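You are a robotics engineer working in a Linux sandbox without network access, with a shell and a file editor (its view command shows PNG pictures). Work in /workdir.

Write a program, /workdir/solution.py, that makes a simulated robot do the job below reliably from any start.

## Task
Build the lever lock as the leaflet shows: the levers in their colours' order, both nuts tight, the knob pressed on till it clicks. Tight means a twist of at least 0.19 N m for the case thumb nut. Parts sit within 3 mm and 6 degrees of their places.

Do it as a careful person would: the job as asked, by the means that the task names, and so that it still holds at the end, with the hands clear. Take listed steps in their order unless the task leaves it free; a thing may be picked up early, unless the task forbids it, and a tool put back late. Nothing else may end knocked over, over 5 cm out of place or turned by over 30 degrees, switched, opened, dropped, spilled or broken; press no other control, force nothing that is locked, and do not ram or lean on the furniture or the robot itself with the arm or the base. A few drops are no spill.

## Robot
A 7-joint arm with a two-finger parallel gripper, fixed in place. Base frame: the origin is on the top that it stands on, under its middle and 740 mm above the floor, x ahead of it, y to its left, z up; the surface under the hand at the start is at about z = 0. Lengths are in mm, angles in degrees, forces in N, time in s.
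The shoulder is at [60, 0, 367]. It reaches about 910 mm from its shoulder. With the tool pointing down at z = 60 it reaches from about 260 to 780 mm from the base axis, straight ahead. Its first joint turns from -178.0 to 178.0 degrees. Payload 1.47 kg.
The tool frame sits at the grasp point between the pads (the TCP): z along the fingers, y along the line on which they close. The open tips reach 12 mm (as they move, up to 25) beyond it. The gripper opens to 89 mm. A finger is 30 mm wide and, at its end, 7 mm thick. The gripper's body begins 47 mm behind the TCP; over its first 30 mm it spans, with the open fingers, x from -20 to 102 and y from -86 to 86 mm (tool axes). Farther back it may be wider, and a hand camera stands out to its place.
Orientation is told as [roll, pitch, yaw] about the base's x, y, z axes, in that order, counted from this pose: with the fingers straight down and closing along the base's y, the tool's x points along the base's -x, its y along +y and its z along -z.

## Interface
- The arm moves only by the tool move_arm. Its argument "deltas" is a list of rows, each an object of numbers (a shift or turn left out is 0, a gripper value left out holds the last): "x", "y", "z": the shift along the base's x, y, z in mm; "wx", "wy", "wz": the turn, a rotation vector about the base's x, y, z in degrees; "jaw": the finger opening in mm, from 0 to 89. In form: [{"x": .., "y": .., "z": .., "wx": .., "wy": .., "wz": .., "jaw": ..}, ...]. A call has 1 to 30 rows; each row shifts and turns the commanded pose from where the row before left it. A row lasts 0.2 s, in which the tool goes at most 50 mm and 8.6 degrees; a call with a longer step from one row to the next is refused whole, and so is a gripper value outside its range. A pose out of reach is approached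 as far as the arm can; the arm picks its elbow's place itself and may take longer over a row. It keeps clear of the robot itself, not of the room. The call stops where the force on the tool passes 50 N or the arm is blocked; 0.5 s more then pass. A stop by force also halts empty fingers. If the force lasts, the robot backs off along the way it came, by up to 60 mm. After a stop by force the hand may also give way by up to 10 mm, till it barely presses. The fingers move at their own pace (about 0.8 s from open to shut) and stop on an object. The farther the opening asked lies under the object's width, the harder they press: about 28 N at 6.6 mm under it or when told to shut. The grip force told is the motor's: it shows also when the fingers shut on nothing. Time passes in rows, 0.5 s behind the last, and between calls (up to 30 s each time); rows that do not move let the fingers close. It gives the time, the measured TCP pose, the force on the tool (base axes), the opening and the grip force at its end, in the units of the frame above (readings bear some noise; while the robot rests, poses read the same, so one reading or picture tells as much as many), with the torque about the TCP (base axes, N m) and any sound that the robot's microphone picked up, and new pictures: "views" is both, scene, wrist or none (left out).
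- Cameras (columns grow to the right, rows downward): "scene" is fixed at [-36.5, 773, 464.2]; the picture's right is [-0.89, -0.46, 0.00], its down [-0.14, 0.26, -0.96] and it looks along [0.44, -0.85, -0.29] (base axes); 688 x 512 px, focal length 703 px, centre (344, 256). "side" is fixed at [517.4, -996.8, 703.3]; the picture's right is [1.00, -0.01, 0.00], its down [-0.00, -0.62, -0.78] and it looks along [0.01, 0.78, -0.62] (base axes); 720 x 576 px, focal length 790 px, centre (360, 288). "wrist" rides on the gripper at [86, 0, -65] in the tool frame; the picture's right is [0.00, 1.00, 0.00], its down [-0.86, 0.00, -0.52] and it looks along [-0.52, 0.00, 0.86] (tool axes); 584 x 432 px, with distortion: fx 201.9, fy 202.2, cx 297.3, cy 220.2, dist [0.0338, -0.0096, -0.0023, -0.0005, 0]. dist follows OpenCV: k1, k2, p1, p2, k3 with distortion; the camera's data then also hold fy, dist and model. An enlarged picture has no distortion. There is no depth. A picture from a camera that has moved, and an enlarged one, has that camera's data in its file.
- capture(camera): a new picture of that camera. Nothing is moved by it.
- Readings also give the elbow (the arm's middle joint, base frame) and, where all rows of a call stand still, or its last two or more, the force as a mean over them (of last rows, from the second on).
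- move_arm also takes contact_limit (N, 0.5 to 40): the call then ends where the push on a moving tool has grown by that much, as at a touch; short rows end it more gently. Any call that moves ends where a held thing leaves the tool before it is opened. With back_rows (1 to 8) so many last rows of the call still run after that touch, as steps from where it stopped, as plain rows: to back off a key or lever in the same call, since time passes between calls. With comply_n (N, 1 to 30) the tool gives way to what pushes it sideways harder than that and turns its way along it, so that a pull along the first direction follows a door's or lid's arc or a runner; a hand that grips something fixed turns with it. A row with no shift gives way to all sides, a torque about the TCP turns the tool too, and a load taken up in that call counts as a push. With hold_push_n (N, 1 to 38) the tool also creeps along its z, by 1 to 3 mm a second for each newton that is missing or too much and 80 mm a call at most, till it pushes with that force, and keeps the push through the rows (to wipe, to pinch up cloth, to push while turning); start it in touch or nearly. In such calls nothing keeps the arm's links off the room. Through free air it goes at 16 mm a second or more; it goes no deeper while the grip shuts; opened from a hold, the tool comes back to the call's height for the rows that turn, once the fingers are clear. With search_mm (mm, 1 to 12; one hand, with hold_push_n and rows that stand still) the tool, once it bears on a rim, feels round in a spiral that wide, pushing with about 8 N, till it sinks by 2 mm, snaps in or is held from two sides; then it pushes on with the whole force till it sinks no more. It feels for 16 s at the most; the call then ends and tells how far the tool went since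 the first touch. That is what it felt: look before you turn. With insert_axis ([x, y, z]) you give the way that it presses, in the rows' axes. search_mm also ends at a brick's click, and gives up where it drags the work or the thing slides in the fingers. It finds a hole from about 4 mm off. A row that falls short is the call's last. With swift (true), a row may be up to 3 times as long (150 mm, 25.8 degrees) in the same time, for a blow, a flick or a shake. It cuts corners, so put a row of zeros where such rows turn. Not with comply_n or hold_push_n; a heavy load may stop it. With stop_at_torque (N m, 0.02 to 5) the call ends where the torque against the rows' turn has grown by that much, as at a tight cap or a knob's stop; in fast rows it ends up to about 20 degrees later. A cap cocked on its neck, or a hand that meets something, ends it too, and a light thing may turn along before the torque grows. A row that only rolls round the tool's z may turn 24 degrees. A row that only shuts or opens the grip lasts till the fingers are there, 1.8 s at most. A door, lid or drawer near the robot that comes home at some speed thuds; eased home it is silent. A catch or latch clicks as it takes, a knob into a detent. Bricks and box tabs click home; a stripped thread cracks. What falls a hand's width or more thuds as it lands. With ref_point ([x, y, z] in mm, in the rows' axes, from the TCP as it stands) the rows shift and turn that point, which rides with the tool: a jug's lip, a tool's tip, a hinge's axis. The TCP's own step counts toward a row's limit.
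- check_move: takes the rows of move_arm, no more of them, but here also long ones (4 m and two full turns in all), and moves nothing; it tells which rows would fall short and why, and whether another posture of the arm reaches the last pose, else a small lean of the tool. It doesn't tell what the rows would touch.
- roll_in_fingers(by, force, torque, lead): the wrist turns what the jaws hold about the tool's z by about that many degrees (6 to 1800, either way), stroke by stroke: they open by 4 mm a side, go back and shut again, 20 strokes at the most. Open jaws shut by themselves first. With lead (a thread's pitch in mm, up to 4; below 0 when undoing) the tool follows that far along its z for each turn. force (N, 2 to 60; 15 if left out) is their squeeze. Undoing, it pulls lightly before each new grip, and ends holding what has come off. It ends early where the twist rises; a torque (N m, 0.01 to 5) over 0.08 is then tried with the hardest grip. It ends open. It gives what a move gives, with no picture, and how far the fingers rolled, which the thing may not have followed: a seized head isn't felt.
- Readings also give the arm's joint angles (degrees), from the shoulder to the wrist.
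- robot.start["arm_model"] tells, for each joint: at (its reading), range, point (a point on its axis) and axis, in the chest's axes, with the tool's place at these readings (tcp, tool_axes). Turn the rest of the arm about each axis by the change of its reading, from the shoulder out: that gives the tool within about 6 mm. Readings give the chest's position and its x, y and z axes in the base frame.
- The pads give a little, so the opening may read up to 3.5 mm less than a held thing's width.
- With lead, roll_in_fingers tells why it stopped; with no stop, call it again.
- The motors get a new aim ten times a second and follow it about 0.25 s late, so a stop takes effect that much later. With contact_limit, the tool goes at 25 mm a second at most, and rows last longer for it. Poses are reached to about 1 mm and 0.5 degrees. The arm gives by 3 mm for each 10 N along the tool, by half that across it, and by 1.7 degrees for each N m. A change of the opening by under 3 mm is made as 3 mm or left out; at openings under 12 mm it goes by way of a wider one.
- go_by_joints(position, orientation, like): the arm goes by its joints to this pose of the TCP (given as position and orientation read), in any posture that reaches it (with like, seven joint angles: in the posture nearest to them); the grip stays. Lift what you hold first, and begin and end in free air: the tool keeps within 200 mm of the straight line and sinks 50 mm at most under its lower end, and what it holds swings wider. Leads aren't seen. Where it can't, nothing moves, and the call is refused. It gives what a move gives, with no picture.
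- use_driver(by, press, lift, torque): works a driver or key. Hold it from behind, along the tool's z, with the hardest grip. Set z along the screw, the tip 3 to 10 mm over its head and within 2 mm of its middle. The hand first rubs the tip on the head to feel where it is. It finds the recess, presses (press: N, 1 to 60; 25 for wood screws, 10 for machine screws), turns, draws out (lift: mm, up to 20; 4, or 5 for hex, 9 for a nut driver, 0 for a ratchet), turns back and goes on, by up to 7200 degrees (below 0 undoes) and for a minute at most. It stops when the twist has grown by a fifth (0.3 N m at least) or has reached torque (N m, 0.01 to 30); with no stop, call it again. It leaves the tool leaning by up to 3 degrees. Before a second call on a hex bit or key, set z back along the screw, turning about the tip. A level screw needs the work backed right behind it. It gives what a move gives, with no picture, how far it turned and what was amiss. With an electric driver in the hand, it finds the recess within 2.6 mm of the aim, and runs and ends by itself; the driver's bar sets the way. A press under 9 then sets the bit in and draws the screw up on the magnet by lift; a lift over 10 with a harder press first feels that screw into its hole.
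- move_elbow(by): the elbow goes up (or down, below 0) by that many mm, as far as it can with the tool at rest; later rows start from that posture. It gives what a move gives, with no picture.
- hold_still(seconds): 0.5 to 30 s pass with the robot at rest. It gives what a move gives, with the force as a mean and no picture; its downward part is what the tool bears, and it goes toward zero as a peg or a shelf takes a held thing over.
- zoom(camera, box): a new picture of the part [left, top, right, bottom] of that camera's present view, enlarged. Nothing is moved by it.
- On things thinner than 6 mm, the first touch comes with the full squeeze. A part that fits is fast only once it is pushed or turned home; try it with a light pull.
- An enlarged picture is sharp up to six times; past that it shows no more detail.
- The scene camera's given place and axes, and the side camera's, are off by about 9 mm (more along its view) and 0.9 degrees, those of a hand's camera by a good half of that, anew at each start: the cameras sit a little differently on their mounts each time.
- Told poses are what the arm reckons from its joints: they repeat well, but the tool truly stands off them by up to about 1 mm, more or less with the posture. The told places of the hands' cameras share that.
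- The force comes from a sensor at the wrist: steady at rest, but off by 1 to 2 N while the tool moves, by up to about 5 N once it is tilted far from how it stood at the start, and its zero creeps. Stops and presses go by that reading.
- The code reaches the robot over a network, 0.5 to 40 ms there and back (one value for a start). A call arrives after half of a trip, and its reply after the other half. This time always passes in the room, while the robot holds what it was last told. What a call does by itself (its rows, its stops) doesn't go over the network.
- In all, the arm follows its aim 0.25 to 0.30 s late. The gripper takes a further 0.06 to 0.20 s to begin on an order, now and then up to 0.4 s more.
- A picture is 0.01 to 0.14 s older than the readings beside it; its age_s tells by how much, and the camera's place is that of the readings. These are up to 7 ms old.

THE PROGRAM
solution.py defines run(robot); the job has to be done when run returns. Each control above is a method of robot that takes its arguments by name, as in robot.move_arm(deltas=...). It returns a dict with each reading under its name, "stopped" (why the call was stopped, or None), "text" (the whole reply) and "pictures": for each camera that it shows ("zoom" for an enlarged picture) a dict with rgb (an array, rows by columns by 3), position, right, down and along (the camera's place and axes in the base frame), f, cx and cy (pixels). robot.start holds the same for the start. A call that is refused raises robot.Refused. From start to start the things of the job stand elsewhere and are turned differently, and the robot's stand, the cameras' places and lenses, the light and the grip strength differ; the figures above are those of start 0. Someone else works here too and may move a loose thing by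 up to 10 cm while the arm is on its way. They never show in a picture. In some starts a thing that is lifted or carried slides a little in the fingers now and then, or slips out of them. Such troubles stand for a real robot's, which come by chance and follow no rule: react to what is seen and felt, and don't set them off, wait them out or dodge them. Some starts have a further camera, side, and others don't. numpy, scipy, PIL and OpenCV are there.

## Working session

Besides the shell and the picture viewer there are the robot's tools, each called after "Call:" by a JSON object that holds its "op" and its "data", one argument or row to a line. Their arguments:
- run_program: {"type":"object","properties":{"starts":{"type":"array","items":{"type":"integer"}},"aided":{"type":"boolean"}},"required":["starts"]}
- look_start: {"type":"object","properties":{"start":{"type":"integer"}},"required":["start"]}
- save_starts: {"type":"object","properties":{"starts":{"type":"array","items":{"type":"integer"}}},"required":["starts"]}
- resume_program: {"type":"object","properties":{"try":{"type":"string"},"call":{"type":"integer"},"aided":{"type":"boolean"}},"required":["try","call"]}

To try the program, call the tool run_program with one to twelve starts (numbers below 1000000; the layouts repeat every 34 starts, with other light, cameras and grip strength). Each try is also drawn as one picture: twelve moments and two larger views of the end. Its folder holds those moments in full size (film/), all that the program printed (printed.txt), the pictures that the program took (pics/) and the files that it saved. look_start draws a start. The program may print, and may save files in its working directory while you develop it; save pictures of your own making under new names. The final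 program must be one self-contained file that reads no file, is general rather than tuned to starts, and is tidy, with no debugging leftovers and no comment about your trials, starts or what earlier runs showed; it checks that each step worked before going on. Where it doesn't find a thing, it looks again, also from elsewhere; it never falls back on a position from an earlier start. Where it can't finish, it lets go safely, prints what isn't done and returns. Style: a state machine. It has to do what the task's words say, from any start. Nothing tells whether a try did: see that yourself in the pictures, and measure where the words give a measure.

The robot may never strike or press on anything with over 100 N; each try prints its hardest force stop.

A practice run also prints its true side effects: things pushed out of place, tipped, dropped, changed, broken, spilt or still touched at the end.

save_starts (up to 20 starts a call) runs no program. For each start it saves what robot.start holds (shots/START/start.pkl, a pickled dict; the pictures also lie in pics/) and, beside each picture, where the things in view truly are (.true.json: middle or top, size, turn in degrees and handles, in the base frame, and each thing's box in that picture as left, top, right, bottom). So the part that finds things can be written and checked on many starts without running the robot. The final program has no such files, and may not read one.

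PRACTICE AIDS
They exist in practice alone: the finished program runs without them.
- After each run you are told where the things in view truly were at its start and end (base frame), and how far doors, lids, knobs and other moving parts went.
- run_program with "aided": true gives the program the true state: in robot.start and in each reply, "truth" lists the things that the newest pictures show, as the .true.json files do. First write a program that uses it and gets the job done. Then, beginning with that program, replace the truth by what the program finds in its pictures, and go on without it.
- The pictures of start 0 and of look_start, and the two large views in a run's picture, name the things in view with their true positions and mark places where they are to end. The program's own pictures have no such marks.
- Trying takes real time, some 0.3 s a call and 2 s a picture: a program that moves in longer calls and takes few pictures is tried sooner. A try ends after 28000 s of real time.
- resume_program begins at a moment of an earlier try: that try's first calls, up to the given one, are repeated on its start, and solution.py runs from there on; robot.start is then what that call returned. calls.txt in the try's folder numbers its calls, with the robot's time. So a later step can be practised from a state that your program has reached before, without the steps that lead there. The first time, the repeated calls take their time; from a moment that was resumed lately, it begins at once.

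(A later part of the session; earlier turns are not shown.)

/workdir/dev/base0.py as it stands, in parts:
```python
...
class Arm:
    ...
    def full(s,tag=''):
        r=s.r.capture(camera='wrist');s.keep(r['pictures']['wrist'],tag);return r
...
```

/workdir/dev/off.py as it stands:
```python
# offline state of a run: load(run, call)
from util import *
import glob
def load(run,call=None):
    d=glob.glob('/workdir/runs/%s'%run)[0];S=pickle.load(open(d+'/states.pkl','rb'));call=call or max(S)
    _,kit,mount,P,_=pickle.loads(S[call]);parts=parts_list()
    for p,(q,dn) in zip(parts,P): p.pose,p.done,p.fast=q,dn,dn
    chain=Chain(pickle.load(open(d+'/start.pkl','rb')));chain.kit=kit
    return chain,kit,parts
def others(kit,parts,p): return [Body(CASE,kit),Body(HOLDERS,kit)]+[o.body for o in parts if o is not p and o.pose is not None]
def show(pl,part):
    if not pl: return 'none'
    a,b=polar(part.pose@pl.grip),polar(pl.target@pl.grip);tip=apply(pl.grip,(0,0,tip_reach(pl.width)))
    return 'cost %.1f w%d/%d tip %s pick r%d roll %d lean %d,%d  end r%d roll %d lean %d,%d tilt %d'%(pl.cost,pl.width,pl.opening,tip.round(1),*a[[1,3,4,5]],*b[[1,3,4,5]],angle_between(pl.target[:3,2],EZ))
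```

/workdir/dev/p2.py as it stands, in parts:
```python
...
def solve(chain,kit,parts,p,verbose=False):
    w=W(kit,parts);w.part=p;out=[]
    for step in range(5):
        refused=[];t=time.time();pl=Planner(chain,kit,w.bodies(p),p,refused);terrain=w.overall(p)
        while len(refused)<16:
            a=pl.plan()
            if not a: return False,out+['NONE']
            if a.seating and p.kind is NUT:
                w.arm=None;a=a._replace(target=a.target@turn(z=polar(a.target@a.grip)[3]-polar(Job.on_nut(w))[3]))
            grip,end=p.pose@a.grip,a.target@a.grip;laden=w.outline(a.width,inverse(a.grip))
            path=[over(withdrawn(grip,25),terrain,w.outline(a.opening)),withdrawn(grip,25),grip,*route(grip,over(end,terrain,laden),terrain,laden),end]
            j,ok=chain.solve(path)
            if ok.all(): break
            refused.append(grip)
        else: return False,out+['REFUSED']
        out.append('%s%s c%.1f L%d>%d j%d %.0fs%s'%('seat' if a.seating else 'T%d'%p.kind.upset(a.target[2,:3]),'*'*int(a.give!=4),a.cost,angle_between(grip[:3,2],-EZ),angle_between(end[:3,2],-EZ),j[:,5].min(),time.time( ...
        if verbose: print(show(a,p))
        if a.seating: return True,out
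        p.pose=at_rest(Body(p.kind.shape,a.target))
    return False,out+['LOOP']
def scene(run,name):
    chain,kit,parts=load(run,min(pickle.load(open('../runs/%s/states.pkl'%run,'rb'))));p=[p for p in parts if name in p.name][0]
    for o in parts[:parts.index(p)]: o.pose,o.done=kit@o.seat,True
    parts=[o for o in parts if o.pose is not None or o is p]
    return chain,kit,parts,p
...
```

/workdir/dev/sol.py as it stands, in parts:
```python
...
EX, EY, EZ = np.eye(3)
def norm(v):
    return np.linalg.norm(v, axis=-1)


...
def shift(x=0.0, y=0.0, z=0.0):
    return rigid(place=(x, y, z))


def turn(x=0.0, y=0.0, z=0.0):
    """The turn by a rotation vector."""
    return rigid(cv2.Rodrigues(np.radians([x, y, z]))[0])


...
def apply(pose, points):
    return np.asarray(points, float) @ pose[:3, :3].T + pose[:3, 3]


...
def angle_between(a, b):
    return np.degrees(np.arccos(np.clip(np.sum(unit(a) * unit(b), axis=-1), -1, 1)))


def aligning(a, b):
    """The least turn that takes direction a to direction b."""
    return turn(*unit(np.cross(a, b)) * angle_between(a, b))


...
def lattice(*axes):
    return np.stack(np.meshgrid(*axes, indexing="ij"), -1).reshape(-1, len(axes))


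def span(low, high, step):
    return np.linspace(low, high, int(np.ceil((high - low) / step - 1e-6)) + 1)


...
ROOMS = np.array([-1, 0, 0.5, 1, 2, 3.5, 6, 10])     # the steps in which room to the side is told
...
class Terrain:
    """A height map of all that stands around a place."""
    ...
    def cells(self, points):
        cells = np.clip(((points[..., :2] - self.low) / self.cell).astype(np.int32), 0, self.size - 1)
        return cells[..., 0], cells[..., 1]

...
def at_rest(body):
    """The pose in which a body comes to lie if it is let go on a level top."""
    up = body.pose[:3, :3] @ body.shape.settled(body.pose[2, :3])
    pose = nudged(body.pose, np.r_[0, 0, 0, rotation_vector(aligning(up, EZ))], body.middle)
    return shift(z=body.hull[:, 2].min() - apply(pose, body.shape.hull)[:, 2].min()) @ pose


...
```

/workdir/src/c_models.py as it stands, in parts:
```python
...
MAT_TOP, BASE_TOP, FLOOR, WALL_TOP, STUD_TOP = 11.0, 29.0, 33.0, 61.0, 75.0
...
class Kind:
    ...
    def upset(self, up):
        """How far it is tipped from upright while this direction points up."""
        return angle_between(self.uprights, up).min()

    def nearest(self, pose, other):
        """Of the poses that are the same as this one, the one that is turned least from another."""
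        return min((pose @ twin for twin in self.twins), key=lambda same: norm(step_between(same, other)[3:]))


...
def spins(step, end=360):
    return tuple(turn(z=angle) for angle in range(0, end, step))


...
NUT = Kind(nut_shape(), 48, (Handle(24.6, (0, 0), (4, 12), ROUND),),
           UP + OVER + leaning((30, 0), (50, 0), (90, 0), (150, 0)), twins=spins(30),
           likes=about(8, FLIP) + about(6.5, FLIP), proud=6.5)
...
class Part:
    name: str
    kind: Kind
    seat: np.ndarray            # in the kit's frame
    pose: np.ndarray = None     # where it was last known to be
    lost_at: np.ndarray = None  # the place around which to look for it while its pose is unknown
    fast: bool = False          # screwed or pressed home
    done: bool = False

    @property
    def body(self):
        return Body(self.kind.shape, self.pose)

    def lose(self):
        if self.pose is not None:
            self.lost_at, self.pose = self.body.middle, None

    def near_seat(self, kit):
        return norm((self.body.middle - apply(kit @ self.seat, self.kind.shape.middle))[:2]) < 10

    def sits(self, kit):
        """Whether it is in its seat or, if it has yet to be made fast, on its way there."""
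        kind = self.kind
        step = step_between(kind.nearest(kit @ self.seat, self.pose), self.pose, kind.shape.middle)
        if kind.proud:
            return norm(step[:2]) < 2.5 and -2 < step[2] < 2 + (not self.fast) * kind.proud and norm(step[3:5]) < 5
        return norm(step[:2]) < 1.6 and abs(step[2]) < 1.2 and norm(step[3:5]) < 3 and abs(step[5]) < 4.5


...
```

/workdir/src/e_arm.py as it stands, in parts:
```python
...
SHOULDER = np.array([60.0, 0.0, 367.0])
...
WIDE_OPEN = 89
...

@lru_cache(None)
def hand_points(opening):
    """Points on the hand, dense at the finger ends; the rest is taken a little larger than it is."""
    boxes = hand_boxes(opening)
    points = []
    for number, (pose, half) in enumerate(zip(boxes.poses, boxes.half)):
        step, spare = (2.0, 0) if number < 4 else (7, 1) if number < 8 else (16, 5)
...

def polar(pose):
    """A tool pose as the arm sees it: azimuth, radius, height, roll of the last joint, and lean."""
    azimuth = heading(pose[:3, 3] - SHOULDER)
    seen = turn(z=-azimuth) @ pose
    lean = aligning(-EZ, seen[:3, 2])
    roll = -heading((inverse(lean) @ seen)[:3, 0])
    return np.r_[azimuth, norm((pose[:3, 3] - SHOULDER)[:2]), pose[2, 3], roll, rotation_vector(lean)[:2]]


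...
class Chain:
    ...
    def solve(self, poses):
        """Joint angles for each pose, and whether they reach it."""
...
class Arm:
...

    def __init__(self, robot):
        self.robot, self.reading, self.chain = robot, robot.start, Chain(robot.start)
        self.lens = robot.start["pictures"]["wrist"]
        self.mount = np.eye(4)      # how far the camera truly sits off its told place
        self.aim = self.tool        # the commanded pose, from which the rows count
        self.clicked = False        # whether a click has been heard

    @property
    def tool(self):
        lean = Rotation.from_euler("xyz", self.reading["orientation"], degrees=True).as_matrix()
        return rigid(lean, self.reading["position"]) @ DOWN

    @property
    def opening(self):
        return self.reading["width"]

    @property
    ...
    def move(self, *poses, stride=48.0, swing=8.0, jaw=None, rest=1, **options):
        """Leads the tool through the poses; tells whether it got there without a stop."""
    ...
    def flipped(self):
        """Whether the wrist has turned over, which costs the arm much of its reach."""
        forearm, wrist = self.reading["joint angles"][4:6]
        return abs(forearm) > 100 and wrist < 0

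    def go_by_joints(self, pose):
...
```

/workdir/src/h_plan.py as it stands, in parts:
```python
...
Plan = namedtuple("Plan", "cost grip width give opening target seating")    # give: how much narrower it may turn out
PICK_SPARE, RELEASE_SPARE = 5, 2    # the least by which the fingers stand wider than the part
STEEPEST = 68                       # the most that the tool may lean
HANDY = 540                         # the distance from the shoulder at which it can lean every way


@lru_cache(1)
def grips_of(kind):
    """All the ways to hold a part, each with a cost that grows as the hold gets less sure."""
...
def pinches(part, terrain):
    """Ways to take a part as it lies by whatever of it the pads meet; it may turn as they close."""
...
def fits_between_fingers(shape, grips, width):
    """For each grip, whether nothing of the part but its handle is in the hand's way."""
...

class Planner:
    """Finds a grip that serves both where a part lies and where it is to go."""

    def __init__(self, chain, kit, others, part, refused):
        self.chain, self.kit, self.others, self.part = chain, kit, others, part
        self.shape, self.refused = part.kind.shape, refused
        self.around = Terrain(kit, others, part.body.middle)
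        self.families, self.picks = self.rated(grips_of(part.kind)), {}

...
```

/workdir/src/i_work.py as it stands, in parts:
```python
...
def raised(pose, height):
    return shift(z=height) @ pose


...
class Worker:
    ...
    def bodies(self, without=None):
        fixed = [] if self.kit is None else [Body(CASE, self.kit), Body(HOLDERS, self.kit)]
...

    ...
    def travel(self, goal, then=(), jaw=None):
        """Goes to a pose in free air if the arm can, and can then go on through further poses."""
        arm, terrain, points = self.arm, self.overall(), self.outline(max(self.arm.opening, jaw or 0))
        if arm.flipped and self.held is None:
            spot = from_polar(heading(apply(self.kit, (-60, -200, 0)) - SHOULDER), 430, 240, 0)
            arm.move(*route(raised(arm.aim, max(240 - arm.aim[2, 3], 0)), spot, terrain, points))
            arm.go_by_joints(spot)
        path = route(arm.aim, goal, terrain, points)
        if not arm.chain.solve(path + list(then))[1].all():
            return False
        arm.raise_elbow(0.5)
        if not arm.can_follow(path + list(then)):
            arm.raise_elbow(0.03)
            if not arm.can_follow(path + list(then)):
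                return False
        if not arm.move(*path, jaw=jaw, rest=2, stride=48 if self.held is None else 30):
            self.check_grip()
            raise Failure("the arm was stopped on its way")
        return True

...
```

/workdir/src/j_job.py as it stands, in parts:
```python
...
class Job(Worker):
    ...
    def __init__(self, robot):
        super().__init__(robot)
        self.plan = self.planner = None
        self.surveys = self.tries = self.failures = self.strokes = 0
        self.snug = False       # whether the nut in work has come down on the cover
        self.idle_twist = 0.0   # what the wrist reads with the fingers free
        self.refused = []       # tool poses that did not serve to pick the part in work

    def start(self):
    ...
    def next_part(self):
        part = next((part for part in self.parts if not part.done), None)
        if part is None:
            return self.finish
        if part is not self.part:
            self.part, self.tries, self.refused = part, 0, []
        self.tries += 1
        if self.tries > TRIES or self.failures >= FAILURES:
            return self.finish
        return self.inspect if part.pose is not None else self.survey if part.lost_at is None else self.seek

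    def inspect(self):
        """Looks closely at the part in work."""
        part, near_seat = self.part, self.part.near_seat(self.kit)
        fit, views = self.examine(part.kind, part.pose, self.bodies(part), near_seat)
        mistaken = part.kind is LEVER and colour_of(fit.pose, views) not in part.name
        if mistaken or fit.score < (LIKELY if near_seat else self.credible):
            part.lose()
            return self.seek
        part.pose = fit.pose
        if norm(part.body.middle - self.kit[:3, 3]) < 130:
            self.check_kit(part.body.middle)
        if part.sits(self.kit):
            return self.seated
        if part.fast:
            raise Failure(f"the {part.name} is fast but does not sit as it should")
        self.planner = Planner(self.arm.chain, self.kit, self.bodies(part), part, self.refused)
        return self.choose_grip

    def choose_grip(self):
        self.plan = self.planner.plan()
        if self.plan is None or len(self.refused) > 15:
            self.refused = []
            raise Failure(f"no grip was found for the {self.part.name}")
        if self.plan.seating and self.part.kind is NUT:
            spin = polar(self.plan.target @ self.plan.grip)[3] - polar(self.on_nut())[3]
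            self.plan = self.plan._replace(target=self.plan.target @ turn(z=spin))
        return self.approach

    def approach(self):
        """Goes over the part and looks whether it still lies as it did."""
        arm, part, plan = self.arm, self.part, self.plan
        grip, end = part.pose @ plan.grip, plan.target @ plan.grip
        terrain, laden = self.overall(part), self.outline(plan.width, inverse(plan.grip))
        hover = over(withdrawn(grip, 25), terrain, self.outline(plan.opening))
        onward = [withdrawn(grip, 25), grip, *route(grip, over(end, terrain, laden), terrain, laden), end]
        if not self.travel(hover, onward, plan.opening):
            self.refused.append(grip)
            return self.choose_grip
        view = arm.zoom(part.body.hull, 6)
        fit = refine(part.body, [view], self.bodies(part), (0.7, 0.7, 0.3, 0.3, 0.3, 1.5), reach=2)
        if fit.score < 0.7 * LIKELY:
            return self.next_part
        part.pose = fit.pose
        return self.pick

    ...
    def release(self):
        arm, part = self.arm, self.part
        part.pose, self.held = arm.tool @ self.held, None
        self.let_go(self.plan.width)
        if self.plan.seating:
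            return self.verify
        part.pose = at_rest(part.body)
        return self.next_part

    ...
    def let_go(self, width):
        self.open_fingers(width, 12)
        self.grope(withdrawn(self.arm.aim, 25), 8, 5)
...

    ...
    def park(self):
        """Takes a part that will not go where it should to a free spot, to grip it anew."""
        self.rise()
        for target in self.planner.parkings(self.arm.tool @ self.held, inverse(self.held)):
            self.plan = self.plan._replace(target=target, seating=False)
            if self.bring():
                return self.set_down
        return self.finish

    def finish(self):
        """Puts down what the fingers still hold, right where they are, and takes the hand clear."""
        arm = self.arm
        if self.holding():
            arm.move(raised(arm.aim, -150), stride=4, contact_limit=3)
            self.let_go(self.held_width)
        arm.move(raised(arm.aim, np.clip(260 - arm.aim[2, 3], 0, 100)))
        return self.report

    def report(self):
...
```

```bash
cd /workdir && cp -r src /tmp/src_025 && dev/E <<'E'
sub('src/h_plan.py','''HANDY = 540                         # the distance from the shoulder at which it can lean every way
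''','''HANDY = 540                         # the distance from the shoulder at which it can lean every way
REGRIP = 2.5                        # the cost of putting a part down and taking it anew
UPS = np.unique(np.round([(turn(z=a) @ turn(y=b))[:3, 2] for a, b in lattice(span(0, 360, 7.5), span(0, 180, 7.5))], 6),
                axis=0)             # the ways up that are tried for putting a part down
''')
cut('src/h_plan.py','class Planner:',None,'''def sampled(shape, family, count):
    """Some of a family's grips, from the best to the worst."""
    kept = np.arange(0, len(family.poses), max(len(family.poses) // count, 1))
    kept = kept[fits_between_fingers(shape, family.poses[kept], family.width)]
    return family._replace(poses=family.poses[kept], costs=family.costs[kept])


def lean_cost(lean):
    return np.where(lean < STEEPEST, lean / 90 + (lean / 50) ** 2, np.inf)


@lru_cache(1)
def falls_of(shape):
    """For each way up in which a part may be let go: its foot's level, the way up it comes to lie in, the risk."""
    feet, apart = (shape.hull @ UPS.T).min(0), np.degrees(np.arccos(np.clip(UPS @ UPS.T, -1, 1)))
    heights = UPS @ shape.balance - feet
    rests = np.where(apart < 11, heights + 0.012 * apart, np.inf).argmin(1)
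    for _ in range(6):
        rests = rests[rests]
    margins = np.where(apart[np.ix_(rests, rests)] > 35, apart, 180).min(1)
    risks = angle_between(UPS, UPS[rests]) / 15 + (heights - heights[rests]) / 6 + (15 / margins) ** 2
    return feet, rests, np.where(margins > 10, risks, np.inf)


def table_costs(shape, family):
    """What it costs to hold a part by each of these grips while it is on the table in each way up."""
    axes = family.poses[0][:3, :3]
    lowest = family.poses[:, :3, 3] @ UPS.T + (hand_hull(round(family.width + 6)) @ axes.T @ UPS.T).min(0)
    costs = lean_cost(angle_between(UPS, -axes[:, 2]) + 3) + 5 * np.abs(UPS @ axes[:, 1])
    return np.where(lowest > falls_of(shape)[0] + 0.4, np.float16(costs), np.inf)


def drop_costs(terrain, tools, opening, drop):
    """What it costs to let go at each tool pose, for want of room or height."""
    lifts = np.maximum(terrain.lifts(tools, hand_points(round(opening))) + 0.4, 0)[:, 1:]
    return np.where(lifts <= drop, 0.5 / ROOMS[2:] + lifts / max(drop, 4), np.inf).min(1)


class Planner:
    """Finds a grip that serves both where a part lies and where it is to go."""

    def __init__(self, chain, kit, others, part):
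        self.chain, self.kit, self.others, self.part, self.shape = chain, kit, others, part, part.kind.shape
        self.around, self.at_seat = (Terrain(kit, others, at) for at in (part.body.middle, (kit @ part.seat)[:3, 3]))
        self.families, self.picks = self.rated(grips_of(part.kind)), {}

    def strain(self, poses):
        """How awkward each tool pose is for the arm; without end where it is out of reach."""
        poses = np.reshape(poses, (-1, 4, 4))
        if not len(poses):
            return np.zeros(0)
        joints, reached = self.chain.solve(poses)
        cost = 0.4 * (joints[:, 6] / 150) ** 4 + np.maximum(15 - joints[:, 5], 0) / 8 + 0.3 * (joints[:, 3] < 42)
        return np.where(reached, cost + lean_cost(angle_between(poses[:, :3, 2], -EZ)), np.inf)

    def rated(self, families):
        """The families of grips that the arm can take where the part lies, each with its strain."""
        fresh = [family for family in families if (self.part.pose @ family.poses[0])[2, 2] < -0.3]
        costs = self.strain([self.part.pose @ family.poses[0] for family in fresh])
        return [(cost, family) for cost, family in zip(costs, fresh) if np.isfinite(cost)]

    def pickable(self, family):
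        """The grips of a family for which there is room where the part lies, and the openings for them."""
        if id(family.poses) not in self.picks:
            hand = hand_points(round(family.width + PICK_SPARE))
            kept = np.flatnonzero(self.around.room(self.part.pose @ family.poses, hand[::9]) >= 0)
            kept = kept[fits_between_fingers(self.shape, family.poses[kept], family.width)]
            kept = np.r_[kept[:110], kept[110::max(len(kept) // 110, 1)]]
            room = self.around.room(self.part.pose @ family.poses[kept], hand)
            kept, room = kept[room >= 0.5], room[room >= 0.5]
            self.picks[id(family.poses)] = (
                family._replace(poses=family.poses[kept], costs=family.costs[kept] + 0.8 / room),
                family.width + PICK_SPARE + np.minimum(room, 6))
        return self.picks[id(family.poses)]

    def choose(self, options, terrain, seating):
        """The best plan among options of (cost so far, family of grips, the part's pose at the end)."""
        best, (spare, drop) = None, (RELEASE_SPARE, self.part.kind.drop) if seating else (6, 1)
        for cost, family, target in sorted(options, key=lambda option: option[0] + option[1].costs[0]):
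            if not cost + family.costs[0] < (best.cost - 0.15 if best else 99):
                break
            grips, openings = self.pickable(family)
            totals = cost + grips.costs + drop_costs(terrain, target @ grips.poses, family.width + spare, drop)
            for index in np.argsort(totals)[:3]:
                ends = np.array([self.part.pose, target]) @ grips.poses[index]
                fresh = not any(np.allclose(ends[0][:3, :3], pose[:3, :3], atol=0.1) for pose in self.part.refused)
                if totals[index] < (best.cost if best else 99) and fresh and np.isfinite(self.strain(ends)).all():
                    best = Plan(totals[index], grips.poses[index], *family[2:], openings[index], target, seating)
        return best

    def seatings(self, families):
        """For each family, the part's poses in its seat to which the arm can bring it, with their costs."""
        kind, seat = self.part.kind, self.kit @ self.part.seat
        options = [(number, 0.3 * (other > 0 and not kind.proud), seat @ twin)
                   for number, family in enumerate(families) for other, twin in enumerate(kind.twins)
                   if (twin @ family.poses[0])[2, 2] < (-0.999 if kind is NUT else -0.37)]
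        strains = self.strain([target @ families[number].poses[0] for number, _, target in options])
        found = [[] for _ in families]
        for (number, cost, target), strain in zip(options, strains):
            found[number].append((cost + 1.5 * strain, target))
        return [cheapest(options, 4) for options in found]

    def to_seat(self):
        seatings = self.seatings([family for _, family in self.families])
        return self.choose([(cost + more, family, target) for (cost, family), options in zip(self.families, seatings)
                            for more, target in options], self.at_seat, True)

    @cached_property
    def falls(self):
        """The ways up that the part comes to lie in, and the costs of letting it go; what was tried costs more."""
        _, rests, risks = falls_of(self.shape)
        return rests, risks + REGRIP + sum(2.0 * (angle_between(UPS, up) < 14) for up in self.part.releases)

    @cached_property
    def prospects(self):
        """A grip of each family, and what it costs all the way to the seat to begin with it from each way up."""
        kind, (rests, risks) = self.part.kind, self.falls
        families = [family for family in (sampled(self.shape, full, 12) for full in grips_of(kind)) if len(family.poses)]
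        seated = [np.min([cost + drop_costs(self.at_seat, target @ family.poses, family.width + RELEASE_SPARE, kind.drop)
                          for cost, target in options[:2]] + [np.full(len(family.poses), 40)], 0)
                  for family, options in zip(families, self.seatings(families))]
        tables, totals = [table_costs(self.shape, family) for family in families], np.full((1, len(UPS)), 40)
        for _ in range(4):
            onward = risks + totals.min(0)[rests]
            totals = np.array([(table.T + family.costs + np.minimum(direct, (table + onward).min(1))).min(1)
                               for family, table, direct in zip(families, tables, seated)])
        return np.array([family.poses[0] for family in families]), np.minimum(totals, 50)

    def outlook(self, targets):
        """What it costs to go on after the part has been let go in each of these poses, all the same way up."""
        grips, totals = self.prospects
        number = (UPS @ targets[0][2, :3]).argmax()
        rest = self.falls[0][number]
        firsts = np.argsort(totals[:, rest])[:20]
        tools = np.array(targets)[:, None] @ aligning(UPS[rest], UPS[number]) @ grips[firsts]
        return (np.minimum(self.strain(tools).reshape(len(targets), -1), 20) + totals[firsts, rest]).min(1)

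    def free_spots(self):
        """Places at a handy reach, flat and clear far enough around, and what stands there; the best first."""
        terrain = Terrain(self.kit, self.others, self.kit[:3, 3], 500, 2.0)
        uneven = cv2.morphologyEx(terrain.heights, cv2.MORPH_GRADIENT, np.ones((3, 3))) > 1
        tall = terrain.heights > MAT_TOP + 2
        spots = apply(self.kit, lattice(span(-280, 300, 10), span(-280, 110, 10), (0,)))
        flat, clear = (2 * cv2.distanceTransform(np.uint8(~mask), cv2.DIST_L2, 3)[terrain.cells(spots)]
                       for mask in (uneven, tall))
        spots[:, 2] = terrain.heights[terrain.cells(spots)]
        off = np.abs(norm((spots - SHOULDER)[:, :2]) - HANDY)
        costs = (off / 60 + (off / 150) ** 4 + norm(spots - self.part.body.middle) / 300 + (spots[:, 2] < 5) * 0.5
                 + np.maximum(self.shape.radius + 60 - clear, 0) / 15 + 99 * (spots[:, 2] > MAT_TOP + 2)
                 + 12 * np.maximum(1 - flat / (self.shape.radius + 14), 0))
        for _ in range(3):
            spot = spots[costs.argmin()]
            costs[norm(spots - spot) < 60] = np.inf
            yield spot, Terrain(self.kit, self.others, spot)

    def placings(self, up, spot, terrain):
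        """The poses on a spot, with one way up, in which the part has room, and what it costs to go on from them."""
        pose = aligning(up + 1e-6 * EY, EZ) @ shift(*-self.shape.middle)
        pose = shift(z=-apply(pose, self.shape.hull)[:, 2].min()) @ pose
        targets = np.array([shift(*spot) @ spin @ pose for spin in spins(30)])
        costs = self.outlook(targets)
        return [(cost, target) for cost, target, room in zip(costs, targets, terrain.room(targets, self.shape.skin, -1))
                if room > 5]

    def parkings(self, pose, grip):
        """The poses in which the part may be put down as it hangs in the fingers; the best first."""
        for spot, terrain in self.free_spots():
            options = [(cost + self.strain(target @ grip)[0], target)
                       for cost, target in self.placings(pose[2, :3], spot, terrain)
                       if terrain.room([target @ grip], hand_points(WIDE_OPEN // 2), -3)[0] >= 0]
            yield from (target for _, target in cheapest(options, 4))

    def to_table(self, families, most_turn):
        """A plan that puts the part down on a free spot, so that the rest of its way gets easier."""
        (rests, risks), options = self.falls, []
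        onward = np.where(angle_between(UPS, self.part.pose[2, :3]) <= most_turn, self.prospects[1].min(0)[rests], 99)
        for cost, family in families:
            grips = self.pickable(family)[0]
            if len(grips.poses):
                costs = cost + risks + (table_costs(self.shape, grips).T + grips.costs).min(1)
                options += [(costs[up] + onward[up], costs[up] - grips.costs.min(), family, up)
                            for up in np.argsort(costs + onward)[:4]]
        options = cheapest(options, 120)
        for spot, terrain in self.free_spots() if options else ():
            placings = {up: self.placings(UPS[up], spot, terrain) for up in {option[3] for option in options}}
            placed = [(cost + more, family, target) for _, cost, family, up in options for more, target in placings[up]]
            strains = self.strain([target @ family.poses[0] for _, family, target in placed])
            plan = self.choose([(cost + 0.5 * strain, *rest) for (cost, *rest), strain in zip(placed, strains)],
                               terrain, False)
            if plan:
                return plan
        return None

    def plan(self):
        """Straight to the seat if a good grip does for that; else by way of the table, if that is surer."""
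        plans = [self.to_seat()]
        if not any(plan and plan.cost < 5.5 for plan in plans):
            plans.append(self.to_table(self.families, 180))
        if not any(plan and plan.cost < 14 for plan in plans):
            plans.append(self.to_table(self.rated(pinches(self.part, self.around)), 20))
        return min(filter(None, plans), key=lambda plan: plan.cost, default=None)
''')
sub('src/h_plan.py','''def lean_cost(lean):''','''def cheapest(options, count):
    return sorted((option for option in options if option[0] < 99), key=lambda option: option[0])[:count]


def lean_cost(lean):''')
sub('src/e_arm.py','''def polar(pose):''','''@lru_cache(None)
def hand_hull(opening):
    return hand_points(opening)[ConvexHull(hand_points(opening)).vertices]


def polar(pose):''','''        """Whether the wrist has turned over, which costs the arm much of its reach."""
        forearm, wrist = self.reading["joint angles"][4:6]
        return abs(forearm) > 100 and wrist < 0
''','''        """Whether the shoulder or the wrist has turned over, which costs the arm much of its reach."""
        _, shoulder, upper_arm, _, forearm, wrist, _ = self.reading["joint angles"]
        return (abs(upper_arm) > 100 and shoulder < 0) or (abs(forearm) > 100 and wrist < 0)
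''')
sub('src/c_models.py','''    fast: bool = False          # screwed or pressed home
''','''    refused: tuple = ()         # tool poses that did not serve to pick it
    releases: tuple = ()        # the ways up in which it has been put down
    fast: bool = False          # screwed or pressed home
''')
cut('src/c_models.py','''    @property
    def uprights''','    def nearest','')
sub('src/j_job.py','''        self.refused = []       # tool poses that did not serve to pick the part in work
''','','self.part, self.tries, self.refused = part, 0, []','self.part, self.tries = part, 0','self.bodies(part), part, self.refused)','self.bodies(part), part)',
'''len(self.refused) > 15:
            self.refused = []''','''len(self.part.refused) > 15:
            self.part.refused = ()''','''            self.refused.append(grip)
            return self.choose_grip''','''            part.refused += (grip,)
            return self.choose_grip''','''            self.refused.append(grip)
            raise''','''            part.refused += (grip,)
            raise''','''        part.pose = at_rest(part.body)
''','''        part.pose, part.releases = at_rest(part.body), (*part.releases, part.pose[2, :3])
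''',
'''                return self.set_down
        return self.finish
''','''                return self.set_down
        self.put_down()
        return self.seek

    def put_down(self):
        """Lowers what the fingers hold till it touches, and lets it go."""
        arm, part = self.arm, self.part
        arm.move(raised(arm.aim, -150), stride=4, contact_limit=3)
        part.pose, self.held = arm.tool @ self.held, None
        self.let_go(self.held_width)
        part.lose()
''','''            arm.move(raised(arm.aim, -150), stride=4, contact_limit=3)
            self.let_go(self.held_width)
''','''            self.put_down()
''')
sub('src/i_work.py','''        if not arm.chain.solve(path + list(then))[1].all():''','''        if self.held is None and not arm.chain.solve(path[1:] + list(then))[1].all():''')
sub('dev/p2.py',"refused=[];t=time.time();pl=Planner(chain,kit,w.bodies(p),p,refused)","p.refused=();t=time.time();pl=Planner(chain,kit,w.bodies(p),p)","len(refused)<16","len(p.refused)<16","refused.append(grip)","p.refused+=(grip,)","'T%d'%p.kind.upset(a.target[2,:3])","'T%s'%a.target[2,:3].round(1)","' ref%d'%len(refused) if refused else ''","' ref%d'%len(p.refused) if p.refused else ''","        p.pose=at_rest(","        p.releases+=(a.target[2,:3],);p.pose=at_rest(")
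E
python3 dev/build.py; cd dev; cat > p3.py <<'E'
# p3.py RUN:NAME ... : plans for parts as they lay at the start of a run
from p2 import *
import resource
for a in sys.argv[1:]:
    run,name=a.split(':');chain,kit,parts,p=scene(run,name);up=p.pose[2,:3].round(1);ok,out=solve(chain,kit,parts,p)
    print('ok ' if ok else 'BAD',a,up,' | '.join(out).replace('. ',' '),'mem',resource.getrusage(0).ru_maxrss>>10,flush=True)
E
python3 p3.py 025_start8:keep 025_start22:keep 025_start19:keep 025_start6:follower 025_start27:follower 024_start21:follower > /tmp/a.txt 2>&1 & python3 p3.py 025_start14:curtain 024_start13:knob 025_start10:second 025_start28:first 025_start22:yellow 025_start22:blue 025_start6:dead > /tmp/b.txt 2>&1; wait; cat /tmp/a.txt /tmp/b.txt
```

```text
2237 lines
Traceback (most recent call last):
  File "/workdir/dev/p3.py", line 2, in <module>
    from p2 import *
  File "/workdir/dev/p2.py", line 3, in <module>
    rng=np.random.default_rng(int((sys.argv+[0])[1]));RUNS=['021_start%d'%s for s in (2,6,8,10,13,14,22,28)]
                              ~~~^^^^^^^^^^^^^^^^^^^
ValueError: invalid literal for int() with base 10: '025_start8:keep'
Traceback (most recent call last):
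  File "/workdir/dev/p3.py", line 2, in <module>
    from p2 import *
  File "/workdir/dev/p2.py", line 3, in <module>
    rng=np.random.default_rng(int((sys.argv+[0])[1]));RUNS=['021_start%d'%s for s in (2,6,8,10,13,14,22,28)]
                              ~~~^^^^^^^^^^^^^^^^^^^
ValueError: invalid literal for int() with base 10: '025_start14:curtain'
```

```bash
cd /workdir && ls && wc -l src/*.py && cat dev/p2.py && cat dev/p3.py
```

```text
dev
pics
runs
shots
solution.py
src
start0
   150 src/a_head.py
   267 src/b_solids.py
   219 src/c_models.py
   160 src/d_vision.py
   225 src/e_arm.py
    56 src/f_world.py
   256 src/g_find.py
   290 src/h_plan.py
   188 src/i_work.py
   426 src/j_job.py
  2237 total
# p2.py SEED N [kinds] : plans for parts lying at random, without the robot
from off import *
rng=np.random.default_rng(int((sys.argv+[0])[1]));RUNS=['021_start%d'%s for s in (2,6,8,10,13,14,22,28)]
class W(Worker):
    def __init__(s,kit,parts): s.kit,s.parts,s.held=kit,parts,None
def solve(chain,kit,parts,p,verbose=False):
    w=W(kit,parts);w.part=p;out=[]
    for step in range(5):
        p.refused=();t=time.time();pl=Planner(chain,kit,w.bodies(p),p);terrain=w.overall(p)
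        while len(p.refused)<16:
            a=pl.plan()
            if not a: return False,out+['NONE']
            if a.seating and p.kind is NUT:
                w.arm=None;a=a._replace(target=a.target@turn(z=polar(a.target@a.grip)[3]-polar(Job.on_nut(w))[3]))
            grip,end=p.pose@a.grip,a.target@a.grip;laden=w.outline(a.width,inverse(a.grip))
            path=[over(withdrawn(grip,25),terrain,w.outline(a.opening)),withdrawn(grip,25),grip,*route(grip,over(end,terrain,laden),terrain,laden),end]
            j,ok=chain.solve(path)
            if ok.all(): break
            p.refused+=(grip,)
        else: return False,out+['REFUSED']
        out.append('%s%s c%.1f L%d>%d j%d %.0fs%s'%('seat' if a.seating else 'T%s'%a.target[2,:3].round(1),'*'*int(a.give!=4),a.cost,angle_between(grip[:3,2],-EZ),angle_between(end[:3,2],-EZ),j[:,5].min(),time.time()-t,' ref%d'%len(p.refused) if p.refused else ''))
        if verbose: print(show(a,p))
        if a.seating: return True,out
        p.releases+=(a.target[2,:3],);p.pose=at_rest(Body(p.kind.shape,a.target))
    return False,out+['LOOP']
def scene(run,name):
    chain,kit,parts=load(run,min(pickle.load(open('../runs/%s/states.pkl'%run,'rb'))));p=[p for p in parts if name in p.name][0]
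    for o in parts[:parts.index(p)]: o.pose,o.done=kit@o.seat,True
    parts=[o for o in parts if o.pose is not None or o is p]
    return chain,kit,parts,p
if __name__=='__main__':
  names=(sys.argv[3:] or 'dead red follower curtain latch keep cover first spindle knob key'.split())
  for name in names:
   for n in range(int(sys.argv[2])):
    chain,kit,parts,p=scene(rng.choice(RUNS),name);sh=p.kind.shape
    while True:
        up=sh.settled(unit(rng.normal(size=3)));c=apply(kit,(rng.uniform(-300,410),rng.uniform(-300,140),0));r=norm((c-SHOULDER)[:2])
        Q=turn(z=rng.uniform(0,360))@aligning(up,EZ)@shift(*-sh.middle);Q=shift(*c)@shift(z=-apply(Q,sh.hull)[:,2].min())@Q
        T=Terrain(kit,others(kit,parts,p),c);h=T.heights[T.cells(apply(Q,sh.skin))]
        if 230<r<815 and np.ptp(h)<.5 and h.max()<12 and T.lifts([Q],sh.skin)[0,-3]<12: break
    p.pose=shift(z=h.max()-c[2])@Q;ok,out=solve(chain,kit,parts,p)
    print('ok ' if ok else 'BAD',name,'r%d up%s'%(r,up.round(1)),' | '.join(out),flush=True)
# p3.py RUN:NAME ... : plans for parts as they lay at the start of a run
from p2 import *
import resource
for a in sys.argv[1:]:
    run,name=a.split(':');chain,kit,parts,p=scene(run,name);up=p.pose[2,:3].round(1);ok,out=solve(chain,kit,parts,p)
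    print('ok ' if ok else 'BAD',a,up,' | '.join(out).replace('. ',' '),'mem',resource.getrusage(0).ru_maxrss>>10,flush=True)
```

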